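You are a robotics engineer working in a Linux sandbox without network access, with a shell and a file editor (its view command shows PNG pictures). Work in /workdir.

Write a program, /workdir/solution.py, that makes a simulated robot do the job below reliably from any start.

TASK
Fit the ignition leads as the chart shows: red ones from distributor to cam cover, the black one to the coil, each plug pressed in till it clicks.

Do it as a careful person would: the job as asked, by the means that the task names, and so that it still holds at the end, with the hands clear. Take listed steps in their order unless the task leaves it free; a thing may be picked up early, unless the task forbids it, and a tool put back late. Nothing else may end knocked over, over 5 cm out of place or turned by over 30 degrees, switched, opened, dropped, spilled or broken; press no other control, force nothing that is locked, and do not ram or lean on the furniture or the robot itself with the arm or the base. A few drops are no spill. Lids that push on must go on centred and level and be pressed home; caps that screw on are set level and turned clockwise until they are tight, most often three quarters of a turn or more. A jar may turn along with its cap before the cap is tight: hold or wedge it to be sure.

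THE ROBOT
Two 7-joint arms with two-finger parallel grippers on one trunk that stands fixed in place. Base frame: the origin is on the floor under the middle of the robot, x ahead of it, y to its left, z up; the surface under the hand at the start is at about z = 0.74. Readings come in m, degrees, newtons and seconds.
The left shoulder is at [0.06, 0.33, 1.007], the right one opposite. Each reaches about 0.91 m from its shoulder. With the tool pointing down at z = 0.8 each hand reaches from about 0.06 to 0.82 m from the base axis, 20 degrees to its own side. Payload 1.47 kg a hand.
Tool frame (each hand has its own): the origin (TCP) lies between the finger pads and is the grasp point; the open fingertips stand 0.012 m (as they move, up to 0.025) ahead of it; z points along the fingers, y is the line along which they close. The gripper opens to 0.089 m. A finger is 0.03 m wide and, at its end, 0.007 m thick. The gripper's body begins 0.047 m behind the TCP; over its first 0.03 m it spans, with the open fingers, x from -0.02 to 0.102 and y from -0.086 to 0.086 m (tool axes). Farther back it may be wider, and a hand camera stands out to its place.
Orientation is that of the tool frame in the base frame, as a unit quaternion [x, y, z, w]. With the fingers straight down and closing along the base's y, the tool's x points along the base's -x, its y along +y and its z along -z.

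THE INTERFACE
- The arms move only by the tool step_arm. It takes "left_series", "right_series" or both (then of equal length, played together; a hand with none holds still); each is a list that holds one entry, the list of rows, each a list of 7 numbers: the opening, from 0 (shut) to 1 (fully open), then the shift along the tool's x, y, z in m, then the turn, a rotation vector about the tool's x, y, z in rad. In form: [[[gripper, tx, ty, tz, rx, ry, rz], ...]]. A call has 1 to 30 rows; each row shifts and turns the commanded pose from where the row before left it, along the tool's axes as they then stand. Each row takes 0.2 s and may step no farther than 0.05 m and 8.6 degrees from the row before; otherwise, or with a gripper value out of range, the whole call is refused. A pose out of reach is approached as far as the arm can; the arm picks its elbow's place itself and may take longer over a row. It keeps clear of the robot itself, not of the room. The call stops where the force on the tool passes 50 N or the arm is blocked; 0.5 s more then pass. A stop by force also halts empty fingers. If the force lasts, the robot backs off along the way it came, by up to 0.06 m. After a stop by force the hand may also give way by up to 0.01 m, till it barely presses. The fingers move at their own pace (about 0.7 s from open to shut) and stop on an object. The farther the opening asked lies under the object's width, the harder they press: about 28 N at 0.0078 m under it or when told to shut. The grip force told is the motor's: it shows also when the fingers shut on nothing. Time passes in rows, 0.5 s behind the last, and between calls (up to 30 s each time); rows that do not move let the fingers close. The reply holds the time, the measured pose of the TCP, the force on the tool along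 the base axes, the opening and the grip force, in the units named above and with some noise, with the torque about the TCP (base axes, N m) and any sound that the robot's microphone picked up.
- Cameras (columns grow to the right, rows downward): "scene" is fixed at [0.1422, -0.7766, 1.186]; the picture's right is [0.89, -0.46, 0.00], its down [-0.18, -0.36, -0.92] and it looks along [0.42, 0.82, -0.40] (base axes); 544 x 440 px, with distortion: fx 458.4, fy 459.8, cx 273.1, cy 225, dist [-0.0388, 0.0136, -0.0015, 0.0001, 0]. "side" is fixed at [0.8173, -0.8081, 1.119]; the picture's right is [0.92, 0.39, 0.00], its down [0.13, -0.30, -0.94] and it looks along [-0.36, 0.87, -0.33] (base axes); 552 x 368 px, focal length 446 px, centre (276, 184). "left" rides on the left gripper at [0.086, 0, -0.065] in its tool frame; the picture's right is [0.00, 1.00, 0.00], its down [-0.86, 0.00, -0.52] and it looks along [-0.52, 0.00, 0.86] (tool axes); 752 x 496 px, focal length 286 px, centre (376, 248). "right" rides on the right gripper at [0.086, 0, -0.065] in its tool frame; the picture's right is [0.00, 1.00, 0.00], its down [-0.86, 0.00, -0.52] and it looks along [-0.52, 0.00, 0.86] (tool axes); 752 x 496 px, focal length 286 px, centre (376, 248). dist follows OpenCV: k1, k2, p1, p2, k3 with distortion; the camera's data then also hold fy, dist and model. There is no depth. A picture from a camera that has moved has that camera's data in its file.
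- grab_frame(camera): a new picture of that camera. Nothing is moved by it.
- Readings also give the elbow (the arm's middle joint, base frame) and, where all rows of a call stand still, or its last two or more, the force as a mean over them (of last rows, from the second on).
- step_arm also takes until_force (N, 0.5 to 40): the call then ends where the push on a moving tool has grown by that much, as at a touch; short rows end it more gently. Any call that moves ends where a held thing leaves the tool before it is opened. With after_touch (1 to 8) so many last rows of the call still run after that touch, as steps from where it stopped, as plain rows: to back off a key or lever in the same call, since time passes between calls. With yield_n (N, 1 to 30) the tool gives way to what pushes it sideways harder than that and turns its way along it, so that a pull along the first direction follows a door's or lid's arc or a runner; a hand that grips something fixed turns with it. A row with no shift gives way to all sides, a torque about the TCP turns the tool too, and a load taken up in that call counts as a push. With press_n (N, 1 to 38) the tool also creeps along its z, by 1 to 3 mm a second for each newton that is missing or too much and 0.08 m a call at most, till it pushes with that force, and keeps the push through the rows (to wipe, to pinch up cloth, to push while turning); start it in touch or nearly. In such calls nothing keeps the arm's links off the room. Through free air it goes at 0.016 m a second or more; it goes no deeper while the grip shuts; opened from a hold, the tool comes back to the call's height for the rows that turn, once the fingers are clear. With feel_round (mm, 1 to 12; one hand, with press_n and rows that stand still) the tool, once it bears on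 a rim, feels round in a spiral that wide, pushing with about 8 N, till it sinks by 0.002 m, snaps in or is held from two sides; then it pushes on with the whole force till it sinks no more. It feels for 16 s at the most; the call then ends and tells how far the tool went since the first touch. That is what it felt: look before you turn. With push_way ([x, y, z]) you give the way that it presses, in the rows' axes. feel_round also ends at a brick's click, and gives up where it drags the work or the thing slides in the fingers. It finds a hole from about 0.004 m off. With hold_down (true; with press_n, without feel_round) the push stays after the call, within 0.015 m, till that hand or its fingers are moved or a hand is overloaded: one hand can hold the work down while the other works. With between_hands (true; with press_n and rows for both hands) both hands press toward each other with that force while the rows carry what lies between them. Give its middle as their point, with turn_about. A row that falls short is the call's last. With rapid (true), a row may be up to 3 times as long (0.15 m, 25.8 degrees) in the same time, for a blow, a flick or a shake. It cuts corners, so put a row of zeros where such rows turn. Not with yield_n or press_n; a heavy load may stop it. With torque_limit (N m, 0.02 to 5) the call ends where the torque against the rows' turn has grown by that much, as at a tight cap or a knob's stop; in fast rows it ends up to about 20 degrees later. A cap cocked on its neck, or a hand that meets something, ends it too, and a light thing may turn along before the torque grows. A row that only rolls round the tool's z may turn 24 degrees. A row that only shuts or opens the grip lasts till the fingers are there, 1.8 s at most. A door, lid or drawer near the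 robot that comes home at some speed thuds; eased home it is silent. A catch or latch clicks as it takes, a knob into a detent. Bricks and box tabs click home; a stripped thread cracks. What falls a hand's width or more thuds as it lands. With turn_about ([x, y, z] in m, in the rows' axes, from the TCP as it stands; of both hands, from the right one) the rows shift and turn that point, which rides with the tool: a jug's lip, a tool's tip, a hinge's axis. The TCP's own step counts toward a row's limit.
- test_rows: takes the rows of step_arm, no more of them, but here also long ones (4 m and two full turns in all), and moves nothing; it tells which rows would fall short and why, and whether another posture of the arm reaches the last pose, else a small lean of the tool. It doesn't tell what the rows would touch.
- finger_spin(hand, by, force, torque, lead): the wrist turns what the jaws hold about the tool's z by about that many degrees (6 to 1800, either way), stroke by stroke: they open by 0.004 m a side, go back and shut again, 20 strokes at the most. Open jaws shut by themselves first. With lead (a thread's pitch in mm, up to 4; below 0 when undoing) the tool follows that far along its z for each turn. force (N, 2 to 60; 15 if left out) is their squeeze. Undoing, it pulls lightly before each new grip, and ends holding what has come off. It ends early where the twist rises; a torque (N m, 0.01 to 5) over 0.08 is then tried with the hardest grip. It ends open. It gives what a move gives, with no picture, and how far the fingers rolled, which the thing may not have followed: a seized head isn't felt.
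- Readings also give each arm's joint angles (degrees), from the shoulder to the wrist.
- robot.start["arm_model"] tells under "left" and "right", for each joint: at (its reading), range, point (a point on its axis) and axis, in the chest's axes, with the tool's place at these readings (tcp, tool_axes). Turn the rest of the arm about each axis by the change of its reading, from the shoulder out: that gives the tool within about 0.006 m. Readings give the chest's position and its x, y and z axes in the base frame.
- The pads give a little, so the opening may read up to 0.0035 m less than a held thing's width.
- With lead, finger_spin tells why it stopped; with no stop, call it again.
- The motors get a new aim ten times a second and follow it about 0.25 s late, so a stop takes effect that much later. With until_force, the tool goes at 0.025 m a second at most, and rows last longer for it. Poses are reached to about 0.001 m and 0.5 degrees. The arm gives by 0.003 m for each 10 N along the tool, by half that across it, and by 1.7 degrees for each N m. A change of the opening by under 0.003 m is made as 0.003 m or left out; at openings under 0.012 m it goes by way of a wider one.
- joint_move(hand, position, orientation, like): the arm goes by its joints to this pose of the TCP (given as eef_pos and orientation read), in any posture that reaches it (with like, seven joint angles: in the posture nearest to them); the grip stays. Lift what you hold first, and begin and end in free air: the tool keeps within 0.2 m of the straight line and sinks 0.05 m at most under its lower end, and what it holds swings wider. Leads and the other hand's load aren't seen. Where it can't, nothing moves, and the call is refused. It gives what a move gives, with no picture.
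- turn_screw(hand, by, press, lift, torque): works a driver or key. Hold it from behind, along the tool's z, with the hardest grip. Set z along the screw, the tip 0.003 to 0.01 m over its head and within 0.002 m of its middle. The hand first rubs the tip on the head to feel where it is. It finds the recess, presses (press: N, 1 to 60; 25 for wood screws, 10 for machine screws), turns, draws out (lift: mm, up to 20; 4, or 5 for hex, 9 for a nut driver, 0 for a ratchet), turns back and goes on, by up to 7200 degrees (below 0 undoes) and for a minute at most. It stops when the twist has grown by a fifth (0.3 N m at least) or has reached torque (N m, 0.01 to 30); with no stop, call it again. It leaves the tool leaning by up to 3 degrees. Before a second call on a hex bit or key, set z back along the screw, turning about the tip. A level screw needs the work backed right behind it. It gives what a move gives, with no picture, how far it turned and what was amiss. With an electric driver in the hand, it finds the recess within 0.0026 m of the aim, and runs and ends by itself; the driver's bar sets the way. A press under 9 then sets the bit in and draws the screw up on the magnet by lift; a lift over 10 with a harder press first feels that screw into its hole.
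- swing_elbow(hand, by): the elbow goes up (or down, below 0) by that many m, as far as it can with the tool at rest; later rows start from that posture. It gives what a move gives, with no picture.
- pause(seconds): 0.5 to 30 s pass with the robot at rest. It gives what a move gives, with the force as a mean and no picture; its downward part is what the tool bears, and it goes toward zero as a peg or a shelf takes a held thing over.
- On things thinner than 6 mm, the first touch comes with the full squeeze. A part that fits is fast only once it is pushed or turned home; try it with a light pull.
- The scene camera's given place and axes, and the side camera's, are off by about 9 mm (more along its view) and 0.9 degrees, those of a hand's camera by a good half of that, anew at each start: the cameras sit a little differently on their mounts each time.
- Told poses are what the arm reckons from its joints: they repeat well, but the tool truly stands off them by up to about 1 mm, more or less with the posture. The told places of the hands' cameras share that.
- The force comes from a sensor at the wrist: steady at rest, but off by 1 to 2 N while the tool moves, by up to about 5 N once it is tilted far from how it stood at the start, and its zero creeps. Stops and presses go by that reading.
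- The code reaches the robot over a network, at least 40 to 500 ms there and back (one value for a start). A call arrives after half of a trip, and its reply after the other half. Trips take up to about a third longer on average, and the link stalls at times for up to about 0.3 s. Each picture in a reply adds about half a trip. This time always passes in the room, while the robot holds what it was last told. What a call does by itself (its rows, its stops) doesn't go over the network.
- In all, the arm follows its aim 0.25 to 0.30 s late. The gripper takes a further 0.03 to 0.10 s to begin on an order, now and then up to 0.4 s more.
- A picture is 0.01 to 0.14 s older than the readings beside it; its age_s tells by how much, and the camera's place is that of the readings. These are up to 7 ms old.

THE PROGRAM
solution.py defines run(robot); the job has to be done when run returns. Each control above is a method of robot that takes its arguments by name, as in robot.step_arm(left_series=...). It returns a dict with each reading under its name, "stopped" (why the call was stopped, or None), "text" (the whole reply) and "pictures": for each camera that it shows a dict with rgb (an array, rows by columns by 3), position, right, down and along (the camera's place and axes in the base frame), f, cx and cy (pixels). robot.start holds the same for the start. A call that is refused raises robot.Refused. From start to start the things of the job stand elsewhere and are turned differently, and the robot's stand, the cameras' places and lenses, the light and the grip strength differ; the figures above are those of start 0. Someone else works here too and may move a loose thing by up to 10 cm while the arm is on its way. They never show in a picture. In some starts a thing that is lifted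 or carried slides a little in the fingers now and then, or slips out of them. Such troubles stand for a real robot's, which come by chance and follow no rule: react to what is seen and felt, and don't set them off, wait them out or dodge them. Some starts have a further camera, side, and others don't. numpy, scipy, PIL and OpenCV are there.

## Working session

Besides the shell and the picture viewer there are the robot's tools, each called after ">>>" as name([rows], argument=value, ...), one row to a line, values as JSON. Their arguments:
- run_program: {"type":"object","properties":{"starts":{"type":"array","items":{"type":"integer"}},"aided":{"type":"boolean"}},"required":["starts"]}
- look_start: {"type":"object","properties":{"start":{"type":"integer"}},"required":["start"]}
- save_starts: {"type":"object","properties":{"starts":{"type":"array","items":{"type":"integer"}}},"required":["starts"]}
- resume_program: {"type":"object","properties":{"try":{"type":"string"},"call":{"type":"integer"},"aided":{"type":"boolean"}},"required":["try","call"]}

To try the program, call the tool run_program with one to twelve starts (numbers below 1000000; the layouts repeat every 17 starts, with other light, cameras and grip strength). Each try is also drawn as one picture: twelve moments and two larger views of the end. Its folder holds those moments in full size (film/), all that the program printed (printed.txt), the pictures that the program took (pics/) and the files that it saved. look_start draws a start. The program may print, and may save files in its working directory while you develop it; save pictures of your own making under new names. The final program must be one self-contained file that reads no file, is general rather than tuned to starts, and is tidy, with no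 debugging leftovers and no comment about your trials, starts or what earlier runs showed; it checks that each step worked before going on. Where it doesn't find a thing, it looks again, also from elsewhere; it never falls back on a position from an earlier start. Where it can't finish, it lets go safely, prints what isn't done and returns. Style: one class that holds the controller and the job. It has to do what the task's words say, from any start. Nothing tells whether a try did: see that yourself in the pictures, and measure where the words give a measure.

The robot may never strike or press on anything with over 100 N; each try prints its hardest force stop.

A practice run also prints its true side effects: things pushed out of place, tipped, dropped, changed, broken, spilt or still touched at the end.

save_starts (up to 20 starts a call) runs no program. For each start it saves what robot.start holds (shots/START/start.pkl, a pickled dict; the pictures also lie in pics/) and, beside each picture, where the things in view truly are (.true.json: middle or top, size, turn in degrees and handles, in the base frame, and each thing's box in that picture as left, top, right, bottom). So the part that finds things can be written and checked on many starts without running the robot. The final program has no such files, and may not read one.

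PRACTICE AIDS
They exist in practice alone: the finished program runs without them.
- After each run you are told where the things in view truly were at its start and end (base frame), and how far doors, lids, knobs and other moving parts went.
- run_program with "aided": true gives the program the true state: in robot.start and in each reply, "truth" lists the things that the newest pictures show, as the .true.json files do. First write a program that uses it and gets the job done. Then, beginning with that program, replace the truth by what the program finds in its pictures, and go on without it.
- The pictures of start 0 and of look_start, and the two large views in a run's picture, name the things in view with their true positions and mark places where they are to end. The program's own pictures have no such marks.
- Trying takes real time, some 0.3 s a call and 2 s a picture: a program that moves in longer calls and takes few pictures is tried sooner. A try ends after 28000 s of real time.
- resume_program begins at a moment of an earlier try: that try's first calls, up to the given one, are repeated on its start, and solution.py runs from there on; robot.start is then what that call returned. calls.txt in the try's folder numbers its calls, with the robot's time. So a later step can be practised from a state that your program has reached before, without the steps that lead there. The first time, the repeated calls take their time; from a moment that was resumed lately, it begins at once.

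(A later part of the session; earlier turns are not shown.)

```bash
cd /workdir; ls; wc -l src/*.py dev/*.py; cat build.sh; cat src/00_head.py src/10_kin.py src/20_move.py
```

```text
__pycache__
build.sh
crop.py
dev
mont.py
pics
runs
shots
solution.py
src
start0
v
  140 src/00_head.py
  138 src/10_kin.py
  126 src/20_move.py
  172 src/30_sockets.py
   56 src/35_survey.py
  151 src/40_leads.py
  125 src/50_drag.py
  114 src/60_insert.py
  128 src/70_job.py
   56 dev/base.py
   18 dev/e1.py
   17 dev/e2.py
   17 dev/e3.py
   22 dev/e4.py
   21 dev/e5.py
   32 dev/kin.py
   31 dev/lib.py
   10 dev/m_a.py
   11 dev/m_b.py
   11 dev/m_survey.py
   17 dev/mont.py
   13 dev/t1.py
    5 dev/t10.py
   17 dev/t11.py
   19 dev/t12.py
   18 dev/t13.py
   34 dev/t14.py
   35 dev/t2.py
   15 dev/t3.py
   14 dev/t4.py
    6 dev/t5.py
   17 dev/t6.py
   16 dev/t7.py
   16 dev/t8.py
   10 dev/t9.py
   40 dev/tri.py
   82 dev/wrap.py
 1770 total
#!/bin/bash
# usage: build.sh [dev main file]; without one, the final program
cd /workdir
if [ -n "$1" ]; then cat $(ls src/[0-8]*.py) dev/wrap.py "$@" > solution.py; else cat src/*.py > solution.py; fi
python3 -m py_compile solution.py && wc -l solution.py
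"""Fit five ignition leads with two arms.

Words used throughout:
  plug   shoulder (centre of the boot's front face), axis (toward the pin) and colour
  slant  angle between the fingers and the perpendicular to the plug's axis
  row    the line of cam cover, distributor and coil; the lane is the strip of bench behind it
"""
import itertools
from types import SimpleNamespace as Record

import cv2
import numpy as np
from scipy import ndimage
from scipy.optimize import least_squares
from scipy.spatial.transform import Rotation

UP = np.array([0.0, 0.0, 1.0])
SIDE = {"left": 1, "right": -1}
OTHER = {"left": "right", "right": "left"}

# Gripper and hand camera, in the tool frame.
FULL_OPENING = 0.089
FINGER_TIP = 0.0245
FINGER_HALF_WIDTH = 0.015
CAMERA_PLACE = np.array([0.086, 0.0, -0.065])
CAMERA_AXES = Rotation.from_matrix([[0, -0.857, -0.515], [1, 0, 0], [0, -0.515, 0.857]]).as_matrix()

# Sizes of the parts.
BENCH = 0.74
SOCKET_HEIGHT = 0.10
TOWER_CIRCLE = 0.031
COVER_PITCH = 0.08
PIN_LENGTH, PIN_RADIUS = 0.014, 0.0035
BOOT_LENGTH, BOOT_RADIUS, BOOT_STRAIGHT, BOOT_END_RADIUS = 0.036, 0.008, 0.024, 0.0052
CORD_RADIUS = 0.0035
LEAD_LENGTH = {"red": 0.625, "black": 0.365}
CHART_WIDTH, CHART_HEIGHT = 0.42, 0.33

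ARCH_HEIGHT = {"red": 0.25, "black": 0.16}

# Use of the bench: leads are parked to the right of LANE_END, their far plugs at YARD_END.
LANE_END, YARD_END = -0.36, -1.08
DRAG_HEIGHT = 0.022
HOVER = 0.045

# The chart: seen from above, the towers follow the yellow band clockwise in this order.
FIRING_ORDER = (1, 3, 4, 2)
# Each lead with the socket that each hand fills. The hands come from behind the row, so the front towers go first.
LEADS = (("red", {"right": "T1", "left": "S1"}), ("red", {"right": "T2", "left": "S2"}),
         ("black", {"left": "C", "right": "coil"}),
         ("red", {"right": "T3", "left": "S3"}), ("red", {"right": "T4", "left": "S4"}))


class GiveUp(Exception):
    """The job can't be taken any further."""


def unit(v):
    v = np.asarray(v, float)
    return v / np.linalg.norm(v, axis=-1, keepdims=True)


def turn(vector):
    """Rotation matrix of a rotation vector."""
    return cv2.Rodrigues(np.asarray(vector, float))[0]


def turn_vector(matrix):
    return cv2.Rodrigues(np.ascontiguousarray(matrix))[0].ravel()


def heading(degrees):
    """Level unit vector at that angle from the base's x."""
    angle = np.radians(degrees)
    return np.stack([np.cos(angle), np.sin(angle), np.zeros_like(angle)], -1)


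def box_distance(points, centre, half):
    over = np.abs(points - centre) - half
    return np.linalg.norm(np.maximum(over, 0), axis=-1) + np.minimum(over.max(-1), 0)


def post_distance(points, top, radius):
    """Distance to an upright cylinder that stands on the bench."""
    over = np.stack([np.linalg.norm(points[..., :2] - top[:2], axis=-1) - radius, points[..., 2] - top[2]], -1)
    return np.linalg.norm(np.maximum(over, 0), axis=-1) + np.minimum(over.max(-1), 0)


def plane_grid(x_range, y_range, z, step):
    x, y = np.meshgrid(np.arange(*x_range, step), np.arange(*y_range, step), indexing="ij")
    return np.stack([x, y, np.full_like(x, z)], -1)


def project(view, points):
    local = (np.asarray(points) - view.place) @ view.axes
    return view.centre + view.f * local[..., :2] / np.maximum(local[..., 2:], 1e-3)


def sample(view, image, points, outside=0.0):
    """Values of an image of that view where the points in space appear."""
    pixels = project(view, points).astype(np.float32)
    flat = pixels.reshape(-1, 2)
    flat = np.vstack([flat, np.zeros((-len(flat) % 1024, 2), np.float32)]).reshape(-1, 1024, 2)
    values = cv2.remap(image, flat, None, cv2.INTER_LINEAR, borderValue=(outside,) * 4)
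    values = values.reshape(-1, *image.shape[2:])[:pixels.size // 2]
    return values.reshape(pixels.shape[:-1] + image.shape[2:])


def look_pose(eye, target, fingers_side):
    """Tool pose that puts its camera at eye, facing target, with the fingers to that side of the picture."""
    along = unit(np.subtract(target, eye))
    down = unit(fingers_side - along * np.dot(along, fingers_side))
    axes = np.column_stack([np.cross(down, along), down, along]) @ CAMERA_AXES.T
    return eye - axes @ CAMERA_PLACE, axes


def grip_axes(axis, back, slant):
    """Tool axes for a plug along axis, with the hand on its back side and the camera toward the pin."""
    back = unit(back - axis * np.dot(axis, back))
    sin, cos = np.sin(np.radians(slant)), np.cos(np.radians(slant))
    x, z = axis * cos + back * sin, axis * sin - back * cos
    return np.column_stack([x, np.cross(z, x), z])


class LeadFitter:
    def __init__(self, robot):
        self.robot = robot
        self.state = robot.start
        self.arms = {hand: self.arm_model(hand) for hand in SIDE}
        self.opening = {hand: min(self.state[hand + "_opening"], FULL_OPENING) for hand in SIDE}
        self.aim = {hand: self.pose(hand) for hand in SIDE}
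        self.camera_error = {hand: np.zeros(6) for hand in SIDE}
        self.sockets = {}
        self.wood = {hand: (0.08, 0.14) for hand in SIDE}
        self.chart = None
        self.fitted = []
        self.parked = 0
        self.held = {}
        self.clicks = 0

    # ------------------------------------------------------------------ arm model and clearance

    def arm_model(self, hand):
        model = self.state["arm_model"][hand]
        axes, origin = np.array(self.state["chest axes"]).T, np.array(self.state["chest position"])
        return Record(at=np.radians(model["at"]), limits=np.radians(model["range"]),
                      points=np.array(model["point"]) @ axes.T + origin,
                      axes=unit(np.array(model["axis"]) @ axes.T), tcp=axes @ model["tcp"] + origin,
                      tool=Rotation.from_matrix(axes @ np.array(model["tool_axes"]).T).as_matrix())

    def forward(self, hand, joints):
        """Tool place and axes, and each joint's point and axis."""
        arm = self.arms[hand]
        rotation, shift = np.eye(3), np.zeros(3)
        points, axes = np.empty((7, 3)), np.empty((7, 3))
        for i in range(7):
            points[i], axes[i] = rotation @ arm.points[i] + shift, rotation @ arm.axes[i]
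            rotation = rotation @ turn(arm.axes[i] * (joints[i] - arm.at[i]))
            shift = points[i] - rotation @ arm.points[i]
        return rotation @ arm.tcp + shift, rotation @ arm.tool, points, axes

    def inverse(self, hand, place, axes, joints):
        """Joint angles near the given ones that reach the pose with the elbow up and not stretched, or None."""
        low, high = (self.arms[hand].limits + np.radians([10, -10])).T
        low[3] = np.radians(38)
        joints = np.clip(joints, low, high)
        for _ in range(40):
            at, tool, points, turns = self.forward(hand, joints)
            error = np.r_[place - at, 0.25 * turn_vector(axes @ tool.T)]
            if np.linalg.norm(error) < 5e-4:
                return joints
            jacobian = np.vstack([np.cross(turns, at - points).T, 0.25 * turns.T])
            jacobian[:, 2] *= 0.3
            step = jacobian.T @ np.linalg.solve(jacobian @ jacobian.T + 1e-4 * np.eye(6), error)
            step[2] *= 0.3
            joints = np.clip(joints + step * min(1.0, 0.5 / np.abs(step).max()), low, high)
        return None

    def posture(self, hand, place, axes):
        """The upright posture in which all of the job is done, for that pose, or None."""
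        shoulder = self.arms[hand].points[0]
        wrist = place - 0.25 * axes[:, 2] - shoulder
        if np.linalg.norm(wrist) > 0.73:
            return None
        joints = np.radians([0.0, 15, 0, 100, 0, 95, 0])
        joints[0] = np.arctan2(wrist[1], wrist[0]) * np.sign(self.arms[hand].axes[0][2])
        _, tool, _, turns = self.forward(hand, joints)
        swing = turn(np.cross(tool[:, 2], axes[:, 2])) @ tool[:, 0]
        joints[6] = np.arctan2(np.cross(swing, axes[:, 0]) @ axes[:, 2], swing @ axes[:, 0])
        joints[6] *= np.sign(turns[6] @ tool[:, 2])
        joints = self.inverse(hand, place, axes, joints)
        if joints is None or abs(joints[2]) > np.radians(45) or abs(joints[4]) > np.radians(110):
            return None
        return joints

    @staticmethod
    def hand_shape(opening):
        """Spheres (x, y, z, radius) in the tool frame that stand for the gripper; the first 8 are the fingertips."""
        inner, tip = opening / 2, FINGER_TIP - 1.6 * opening ** 2 + 0.0004
        knuckle = 0.046 + 0.37 * opening
        half = [(x, inner + y, tip, 0.0) for x in (-FINGER_HALF_WIDTH, FINGER_HALF_WIDTH) for y in (0.0, 0.006)]
        half += [(x, inner + 0.007, z, 0.0) for x in (-FINGER_HALF_WIDTH, FINGER_HALF_WIDTH) for z in (0.01, -0.012)]
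        half += [(0, inner + 0.005, 0.006, 0.009), (0, inner + 0.008, -0.018, 0.01),
                 (0, (inner + 0.008 + knuckle) / 2, -0.031, 0.009), (0, knuckle, -0.044, 0.009),
                 (0, 0.032, -0.068, 0.025), (0, 0.025, -0.105, 0.032), (0, 0.012, -0.145, 0.039)]
        spheres = [(x, sign * y, z, r) for x, y, z, r in half for sign in (-1, 1)]
        spheres += [(0, 0, -0.068, 0.025), (0, 0, -0.19, 0.042), (0, 0, -0.245, 0.048), (-0.046, 0, -0.095, 0.017),
                    (-0.046, 0, -0.113, 0.017), (0.097, 0, -0.084, 0.022), (0.062, 0, -0.11, 0.01)]
        return np.array(spheres)

    def fixtures(self):
        """The cam cover, the feet of distributor and coil as boxes (middle, half sizes), and the rest as posts."""
        cover, towers, coil = (self.sockets["S1"] + self.sockets["S4"]) / 2, self.sockets["C"], self.sockets["coil"]
        boxes = [(cover - (0.008, 0, 0.058), (0.057, 0.167, 0.05)), (cover - (0.008, 0, 0.086), (0.067, 0.177, 0.014)),
                 (towers - 0.096 * UP, (0.038, 0.065, 0.004)), (coil - 0.096 * UP, (0.03, 0.048, 0.004))]
        posts = [(towers - 0.018 * UP, 0.046), (coil - 0.018 * UP, 0.026)]
        posts += [(top, 0.016 if name[0] == "S" else 0.0095) for name, top in self.sockets.items()]
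        posts += [(self.sockets[name] + BOOT_LENGTH * UP, BOOT_RADIUS) for _, ends in self.fitted for name in ends.values()]
        return boxes, posts

    def room_distance(self, points):
        """Distance from points to the fixtures, the chart and the wall beside the cam cover."""
        if not self.sockets:
            return np.full(len(points), 1.0)
        boxes, posts = self.fixtures()
        wall = self.sockets["S1"][1] + 0.205
        parts = [box_distance(points, *box) for box in boxes] + [post_distance(points, *post) for post in posts]
        parts += [wall - points[:, 1], box_distance(points, (0.3, wall, 1.01), (1.0, 0.05, 0.025))]
        if self.chart is not None:
            parts.append(self.chart_distance(points))
        return np.min(parts, axis=0)

    def chart_distance(self, points):
        """The chart leans back from the front edge of its foot."""
        chart = self.chart
        offset = points - chart.middle
        ahead = offset @ chart.facing + 0.3 * np.maximum(offset[:, 2] - 0.06, 0)
        beside = np.abs(offset @ np.cross(UP, chart.facing)) - CHART_WIDTH / 2 - 0.005
        over = np.stack([ahead, beside, offset[:, 2] - CHART_HEIGHT], -1)
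        return np.linalg.norm(np.maximum(over, 0), axis=-1) + np.minimum(over.max(-1), 0)

    def arch_distance(self, points):
        """Distance from points to the space that the cords of the fitted leads arch through."""
        gaps = np.full(len(points), 1.0)
        for colour, ends in self.fitted:
            one, other = (self.sockets[name] for name in ends.values())
            half = np.abs(one - other) / 2 + (0.005, 0.01, ARCH_HEIGHT[colour] / 2)
            gaps = np.minimum(gaps, box_distance(points, (one + other) / 2 + half[2] * UP, half))
        return gaps

    def hand_clearance(self, place, axes, opening):
        """Least gap between the gripper and the room or the fitted leads; the fingers may touch the bench."""
        shape = self.hand_shape(opening)
        points = place + shape[:, :3] @ axes.T
        gaps = np.minimum(self.room_distance(points), self.arch_distance(points)) - shape[:, 3]
        body = shape[:, 2] < -0.02
        return min(gaps.min(), (points[body, 2] - shape[body, 3]).min() - BENCH)

    def forearm(self, hand, joints):
        points = self.forward(hand, joints)[2]
        return np.linspace(points[3], points[4], 7)

    def arm_clearance(self, hand, joints):
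        spots = self.forearm(hand, joints)
        gaps = np.minimum(self.room_distance(spots), spots[:, 2] - BENCH)
        return min(gaps[0] - 0.08, gaps.min() - 0.06)

    def arch_touch(self, hand, joints):
        """How far the forearm dips into the arches, which give way to it."""
        return max(0.05 - self.arch_distance(self.forearm(hand, joints)).min(), 0.0)

    def usable(self, hand, place, axes, opening, gap):
        """The posture for a pose that is in reach and that far clear of the room, or None."""
        if self.hand_clearance(place, axes, opening) < gap:
            return None
        joints = self.posture(hand, place, axes)
        return joints if joints is not None and self.arm_clearance(hand, joints) > 0 else None

    # ------------------------------------------------------------------ motion

    def pose(self, hand):
        return (np.array(self.state[hand + "_eef_pos"]),
                Rotation.from_quat(self.state[hand + "_orientation"]).as_matrix())

    def joints(self, hand):
        return np.radians(self.state[hand + "_joint angles"])

    def force(self, hand):
        return np.array(self.state[hand + "_force"])

    def take_reply(self, reply):
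        self.state = reply
        heard = " ".join(line for line in reply["text"].split("\n") if line.startswith("heard"))
        self.clicks += "snap" in heard or "click" in heard

    @staticmethod
    def between(start, end, step, angle, count=1):
        """At least count poses along the straight way from start to end, at most step m and angle degrees apart."""
        swing = turn_vector(start[1].T @ end[1])
        count = max(np.linalg.norm(end[0] - start[0]) / step, np.degrees(np.linalg.norm(swing)) / angle, count)
        shares = np.linspace(0, 1, int(np.ceil(count)) + 1)[1:]
        return [(start[0] + (end[0] - start[0]) * k, start[1] @ turn(swing * k)) for k in shares]

    def play(self, stops, step=0.035, angle=7.0, **options):
        """Run one or both tools through stops, each a pose per hand; False if the robot ended it on the way."""
        last = {hand: self.aim[hand] for hand in stops[0]}
        rows = {hand: [] for hand in last}
        for stop in stops:
            count = max(len(self.between(last[hand], stop[hand], step, angle)) for hand in last)
            for hand in last:
                for place, axes in self.between(last[hand], stop[hand], step, angle, count):
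                    shift, swing = last[hand][1].T @ (place - last[hand][0]), turn_vector(last[hand][1].T @ axes)
                    rows[hand].append([self.opening[hand] / FULL_OPENING, *shift.tolist(), *swing.tolist()])
                    last[hand] = place, axes
        for first in range(0, max(map(len, rows.values())), 30):
            series = {hand + "_series": [rows[hand][first:first + 30]] for hand in rows}
            self.take_reply(self.robot.step_arm(**series, **options))
            if self.state["stopped"] or "out of reach" in self.state["text"]:
                self.aim.update({hand: self.pose(hand) for hand in last})
                return False
        self.aim.update(last)
        return True

    def follow(self, hand, poses, **options):
        return self.play([{hand: pose} for pose in poses], **options)

    def shift(self, hand, by, **options):
        place, axes = self.aim[hand]
        return self.follow(hand, [(place + by, axes)], **options)

    def settle(self, hand, place, axes, tolerance=0.0005):
        """Go to a pose and trim what is left between the aim and the reading."""
        self.follow(hand, [(place, axes)], step=0.02)
        for _ in range(3):
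            at, tool = self.pose(hand)
            if np.linalg.norm(at - place) < tolerance:
                break
            self.follow(hand, [(self.aim[hand][0] + place - at, axes @ tool.T @ self.aim[hand][1])])
            if np.linalg.norm(self.aim[hand][0] - place) > 0.003:
                break

    def set_opening(self, hand, width):
        self.opening[hand] = width
        self.follow(hand, [self.aim[hand]])
        return self.state[hand + "_opening"]

    def swing_to(self, hand, place, axes, joints):
        """Joint move, which also puts the elbow back into its upright posture."""
        self.take_reply(self.robot.joint_move(hand=hand, position=place.tolist(), like=np.degrees(joints).tolist(),
                                              orientation=Rotation.from_matrix(axes).as_quat().tolist()))
        self.aim[hand] = self.pose(hand) if self.state["stopped"] else (place, axes)
        return not self.state["stopped"]

    def joint_clearance(self, hand, start, end):
        """Least gap to the room while the arm goes by its joints from one posture to another."""
        least = 1.0
        for share in np.linspace(0, 1, 14):
            joints = start + (end - start) * share
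            place, axes = self.forward(hand, joints)[:2]
            least = min(least, self.hand_clearance(place, axes, self.opening[hand]), place[2] - BENCH - 0.04,
                        self.arm_clearance(hand, joints) + 0.02)
        return least

    def travel(self, hand, place, axes):
        """Take the empty hand to a pose: up, across by the joints, and down. False if that didn't work."""
        best, (here, tool) = None, self.aim[hand]
        for level in (0.0, 0.87, 0.92, 0.97, 1.03, 1.1, 1.18):
            over_here, over_there = (np.r_[p[:2], max(p[2], level)] for p in (here, place))
            start, end = self.inverse(hand, over_here, tool, self.joints(hand)), self.posture(hand, over_there, axes)
            if level == 0:
                start = self.joints(hand)
            if start is None or end is None:
                continue
            gap = min(self.joint_clearance(hand, start, end), 0.03)
            if best is None or gap > best[0] + 0.003:
                best = gap, over_here, over_there, end
            if gap == 0.03:
                break
        if best is None:
            return False
        _, over_here, over_there, end = best
        if over_here[2] > here[2] and not self.follow(hand, [(over_here, tool)]):
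            return False
        try:
            arrived = self.swing_to(hand, over_there, axes, end)
        except self.robot.Refused:
            return False
        return arrived and (over_there[2] == place[2] or self.follow(hand, [(place, axes)]))

    def look(self, hand, eye, target, fingers_side):
        """Picture from there, or None if the hand can't get there."""
        place, axes = look_pose(np.asarray(eye, float), target, np.asarray(fingers_side, float))
        if self.usable(hand, place, axes, self.opening[hand], 0.015) is None or not self.travel(hand, place, axes):
            return None
        return self.picture(hand)

    def look_down(self, hand, x, y, height):
        """Picture straight down on the bench; the hand stays nearer the robot where it has to."""
        for back in (0.0, 0.05, 0.1, 0.15):
            view = self.look(hand, (x - back, y, BENCH + height), (x - back / 3, y, BENCH), (-1, 0, 0))
            if view is not None:
                return view
        return None
```

```bash
cd /workdir; cat src/30_sockets.py src/35_survey.py
```

```text
    # ------------------------------------------------------------------ pictures, sockets and camera calibration

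    def picture(self, hand):
        picture = self.robot.grab_frame(camera=hand)["pictures"][hand]
        return self.make_view(hand, picture, self.state[hand + "_opening"])

    def make_view(self, hand, picture, opening):
        told_axes = Rotation.from_matrix(np.column_stack([picture[k] for k in ("right", "down", "along")])).as_matrix()
        view = Record(hand=hand, rgb=picture["rgb"].astype(np.float32), f=picture["f"], opening=opening,
                      centre=np.array([picture["cx"], picture["cy"]]) - 0.5, told=(np.array(picture["position"]), told_axes))
        return self.correct_view(view, self.camera_error[hand])

    @staticmethod
    def correct_view(view, error):
        place, axes = view.told
        view.place, view.axes = place + axes @ error[:3], axes @ turn(error[3:])
        return view

    @staticmethod
    def roundness(image, step):
        """Share of the contrast round each pixel of a top view that rings of a socket's size explain."""
        reach = int(0.0082 / step)
        y, x = np.mgrid[-reach:reach + 1, -reach:reach + 1] * step
        radius = np.hypot(x, y)
        inside = radius <= 0.0082
        knots = (0, 0.0032, 0.004, 0.0048, 0.0056, 0.0064)
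        shapes = [np.ones_like(x), x, y] + [np.interp(radius, knots, ring) for ring in np.eye(6)[1:]]
        image = cv2.GaussianBlur(image.astype(float), (0, 0), 0.0007 / step)
        parts = []
        for column in np.linalg.qr(np.array([shape[inside] for shape in shapes]).T)[0].T:
            kernel = np.zeros_like(x)
            kernel[inside] = column
            parts.append((cv2.filter2D(image, -1, kernel) ** 2).sum(-1))
        total = cv2.filter2D((image ** 2).sum(-1), -1, inside.astype(float)) - sum(parts[:3])
        return sum(parts[3:]) / (total + 20.0 * inside.sum())

    def round_marks(self, view, grid, step, least):
        """Places (n, 3) and scores of the socket-like marks on a level grid."""
        score = self.roundness(sample(view, view.rgb, grid), step)
        peaks = (score == ndimage.maximum_filter(score, int(0.008 / step) | 1)) & (score > least)
        peaks[[0, -1], :] = peaks[:, [0, -1]] = False
        places = []
        for i, j in np.argwhere(peaks):
            lines = score[i - 1:i + 2, j], score[i, j - 1:j + 2]
            fine = [(c - a) / (2 * max(2 * b - a - c, 1e-9)) for a, b, c in lines]
            places.append(grid[i, j] + step * np.r_[fine, 0])
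        return np.array(places).reshape(-1, 3), score[peaks]

    def find_sockets(self, views):
        """Rough places of all ten sockets from the patterns that they form, or None."""
        grid = plane_grid((0.18, 0.66), (-0.45, 0.5), BENCH + SOCKET_HEIGHT, 0.001)
        marks = [(view, *self.round_marks(view, grid, 0.001, 0.6)) for view in views]
        best = {"towers": (3.3, None), "cover": (3.0, None), "coil": (0.7, None)}

        def consider(kind, score, found):
            if score > best[kind][0]:
                best[kind] = score, found

        def match(places, scores, wanted, slack):
            gaps = np.linalg.norm(places[:, None] - wanted, axis=-1)
            hit, near = gaps.min(0) < slack, gaps.argmin(0)
            return (scores[near] * hit).sum(), np.where(hit[:, None], places[near], wanted)

        for view, places, scores in marks:
            for i, j in itertools.permutations(range(len(places)), 2):
                way = places[j] - places[i]
                length = np.linalg.norm(way)
                if abs(length - TOWER_CIRCLE) < 0.003:
                    ring = [np.zeros(3)] + [turn(-UP * k * np.pi / 2) @ way for k in range(4)]
                    consider("towers", *match(places, scores, places[i] + ring, 0.003))
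                if abs(length - 3 * COVER_PITCH) < 0.014:
                    score, line = match(places, scores, places[i] + np.outer(range(4), way / 3), 0.003)
                    if all(self.has_dark_collar(view, place) for place in line):
                        consider("cover", score, line)
        towers, cover = best["towers"][1], best["cover"][1]
        if towers is None or cover is None:
            return None
        for view, places, scores in marks:
            for place, score in zip(places, scores):
                if np.linalg.norm(place - towers[0]) > 0.08 and self.stands_on_blue(view, place):
                    consider("coil", score, place)
        if best["coil"][1] is None:
            return None
        if np.linalg.norm(cover[0] - towers[0]) < np.linalg.norm(cover[3] - towers[0]):
            cover = cover[::-1]
        found = {"C": towers[0], "coil": best["coil"][1]}
        found.update({f"S{k + 1}": place for k, place in enumerate(cover)})
        found.update({f"T{number}": place for number, place in zip(FIRING_ORDER, towers[1:])})
        return found

    @staticmethod
    def has_dark_collar(view, place):
        ring = heading(np.arange(0, 360, 20))
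        collar, around = (np.median(sample(view, view.rgb, place + ring * r).mean(-1)) for r in (0.011, 0.026))
        return collar < 0.85 * around

    @staticmethod
    def stands_on_blue(view, place):
        """Whether a mark is the tip of the coil: grey itself, with the blue can under it."""
        ring = heading(np.arange(0, 360, 15))
        can = sample(view, view.rgb, place - 0.03 * UP + ring * 0.019) + 4
        tip = sample(view, view.rgb, place + ring * 0.007) + 4
        blue = np.log(can[:, 2] / can[:, 0])
        return np.percentile(blue, 35) > 0.2 and np.median(np.log(tip[:, 2] / tip[:, 0])) < np.median(blue) - 0.15

    def sight_sockets(self, view, sockets, slack):
        """Pixels of the sockets that show clearly; each part's pattern may lie up to slack off its expected place."""
        seen, size = {}, np.array(view.rgb.shape[1::-1])
        for part in (("coil",), ("C", "T1", "T2", "T3", "T4"), ("S1", "S2", "S3", "S4")):
            wanted = np.array([sockets[name] for name in part])
            low, high = wanted.min(0) - slack - 0.009, wanted.max(0) + slack + 0.009
            grid = plane_grid((low[0], high[0]), (low[1], high[1]), wanted[:, 2].mean(), 0.0005)
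            places, scores = self.round_marks(view, grid, 0.0005, 0.72)
            ways, pixels = view.place - places, project(view, places)
            good = (np.linalg.norm(ways, axis=1) < 0.42) & (ways[:, 2] > 0.45 * np.linalg.norm(ways, axis=1))
            good &= (pixels > 12).all(1) & (pixels < size - 12).all(1)
            if len(part) == 1:
                good &= np.array([self.stands_on_blue(view, place) for place in places], bool)
            offsets, scores, pixels = places[good, None] - wanted, scores[good], pixels[good]
            best, sighted = 0.0, {}
            for i, j in np.argwhere(np.linalg.norm(offsets, axis=-1) < slack):
                gaps = np.linalg.norm(offsets - offsets[i, j], axis=-1)
                hit = gaps.min(0) < np.minimum(0.002 + 0.1 * np.linalg.norm(wanted - wanted[j], axis=1), slack)
                total = scores[gaps.argmin(0)] @ hit
                if total > best and hit.sum() >= len(part) // 2:
                    best, sighted = total, {name: pixels[k] for name, k, ok in zip(part, gaps.argmin(0), hit) if ok}
            seen.update(sighted)
        return seen

    def calibrate(self, hand, views):
        """Fit the hand camera's mounting error and the sockets' places, as that arm reckons them, to its views.

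        Returns the places of the sockets that at least two views agree on.
        """
        names, sockets = list(self.sockets), dict(self.sockets)
        rough, error = np.array([self.sockets[name] for name in names]), np.zeros(6)
        for slack in (0.035, 0.012, 0.003):
            sights = [self.sight_sockets(self.correct_view(view, error), sockets, slack) for view in views]

            def residuals(x):
                places, wobble = dict(zip(names, x[6:36].reshape(-1, 3))), x[36:].reshape(-1, 6)
                parts = [x[:3] / 0.005, x[3:6] / 0.01, (x[6:36].reshape(-1, 3) - rough).ravel() / 0.02,
                         (x[8:36:3] - BENCH - SOCKET_HEIGHT) / 0.001, (x[8:36:3] - x[8:36:3].mean()) / 0.0002,
                         wobble[:, :3].ravel() / 0.0004, wobble[:, 3:].ravel() / 0.001]
                for view, seen, extra in zip(views, sights, wobble):
                    self.correct_view(view, x[:6] + extra)
                    parts += [(project(view, places[name]) - pixel) / 0.3 for name, pixel in seen.items()]
                return np.concatenate(parts)

            start = np.r_[error, np.ravel([sockets[name] for name in names]), np.zeros(6 * len(views))]
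            fit = least_squares(residuals, start, loss="soft_l1", f_scale=3, x_scale=0.001, max_nfev=40)
            error, sockets = fit.x[:6], dict(zip(names, fit.x[6:36].reshape(-1, 3)))
        for view in views:
            self.correct_view(view, error)
        self.camera_error[hand] = error
        return {name: sockets[name] for name in names if sum(name in seen for seen in sights) >= 2}

    def banded_tower(self, views):
        """Name of the tower whose side shows the most yellow, or None."""
        yellow = {}
        for number in FIRING_ORDER:
            top, shares = self.sockets[f"T{number}"], []
            for view in views:
                way = view.place - top
                if np.linalg.norm(way) < 0.4 and unit(way)[2] < 0.9:
                    ring = heading(np.degrees(np.arctan2(way[1], way[0])) + np.arange(-50, 51, 10)) * 0.0097
                    wall = sample(view, view.rgb, top + ring[:, None] - np.outer(np.arange(0.002, 0.018, 0.001), UP)) + 6
                    shares.append(np.mean((wall[..., 1] > 1.7 * wall[..., 2]) & (wall[..., 1] > 0.65 * wall[..., 0])))
            yellow[f"T{number}"] = np.mean(shares) if shares else 0.0
        first, second = sorted(yellow, key=yellow.get, reverse=True)[:2]
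        return first if yellow[first] > 0.05 + 2 * yellow[second] else None

    def survey(self):
        """Find the sockets, calibrate both hand cameras on them and number the towers."""
        views = [self.make_view(hand, self.state["pictures"][hand], self.opening[hand]) for hand in SIDE]
        for hand in SIDE:
            self.look_down(hand, 0.4, 0.32 if hand == "left" else -0.45, 0.38)
        sockets = self.find_sockets(views)
        for off, x in itertools.product((0.0, 0.06), (0.4, 0.48)):
            if sockets is not None:
                break
            more = [self.look_down("left", x, 0.24 + off, 0.34), self.look_down("right", x, -0.12 - off, 0.34)]
            views += [view for view in more if view is not None]
            sockets = self.find_sockets(views)
        if sockets is None:
            raise GiveUp("the sockets were not found")
        self.sockets = sockets
        for hand in SIDE:
            views += self.measure_sockets(hand, [view for view in views if view.hand == hand])
            self.rest(hand)
        self.number_towers(views)

    def measure_sockets(self, hand, earlier):
        """Look at the sockets that this hand is to fill from several sides, till all are measured; returns the views."""
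        own = {name for name in self.sockets if (name[0] == "S") == (hand == "left")}
        middle = np.mean([self.sockets[name] for name in own], axis=0) - (0, 0.02 * (hand == "right"), 0)
        close, side = [], SIDE[hand]
        for ways in ([(-90 * side, 0.11, 0.19), (80 * side, 0.11, 0.19), (0, 0.13, 0.11), (0, 0.08, 0.19)],
                     [(-45 * side, 0.12, 0.16), (45 * side, 0.12, 0.16), (0, 0.12, 0.24)]):
            more = [self.look(hand, middle + heading(angle) * out + UP * up, middle, -heading(angle)) for angle, out, up in ways]
            close += [view for view in more if view is not None]
            measured = self.calibrate(hand, close + earlier[:1]) if len(close) >= 3 else {}
            if own <= set(measured):
                self.sockets.update({name: measured[name] for name in own})
                return close
        raise GiveUp("the sockets could not be measured")

    def number_towers(self, views):
        first = self.banded_tower(views)
        for angle in (-60, 60, -120, 0):
            if first is not None:
                break
            view = self.look("right", self.sockets["C"] + heading(angle) * 0.13 + UP * 0.12, self.sockets["C"], -heading(angle))
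            first = self.banded_tower([view]) if view is not None else None
        if first is None:
            raise GiveUp("the tower with the yellow band was not found")
        order = np.roll(FIRING_ORDER, -FIRING_ORDER.index(int(first[1])))
        self.sockets.update({f"T{new}": self.sockets[f"T{old}"] for new, old in zip(FIRING_ORDER, order)})

    def rest(self, hand):
        """Put the hand out of the other's way, with its camera over its end of the lane."""
        spot = np.r_[self.sockets["C"][:2] + (0.11, 0.39 if hand == "left" else -0.3), BENCH]
        place, axes = look_pose(spot + (0.11, 0, 0.36), spot, heading(180))
        if np.linalg.norm(place - self.aim[hand][0]) > 0.01 and not self.travel(hand, place, axes):
            self.shift(hand, 0.05 * UP)
            self.travel(hand, place, axes)
        if self.opening[hand] < FULL_OPENING:
            self.set_opening(hand, FULL_OPENING)
```

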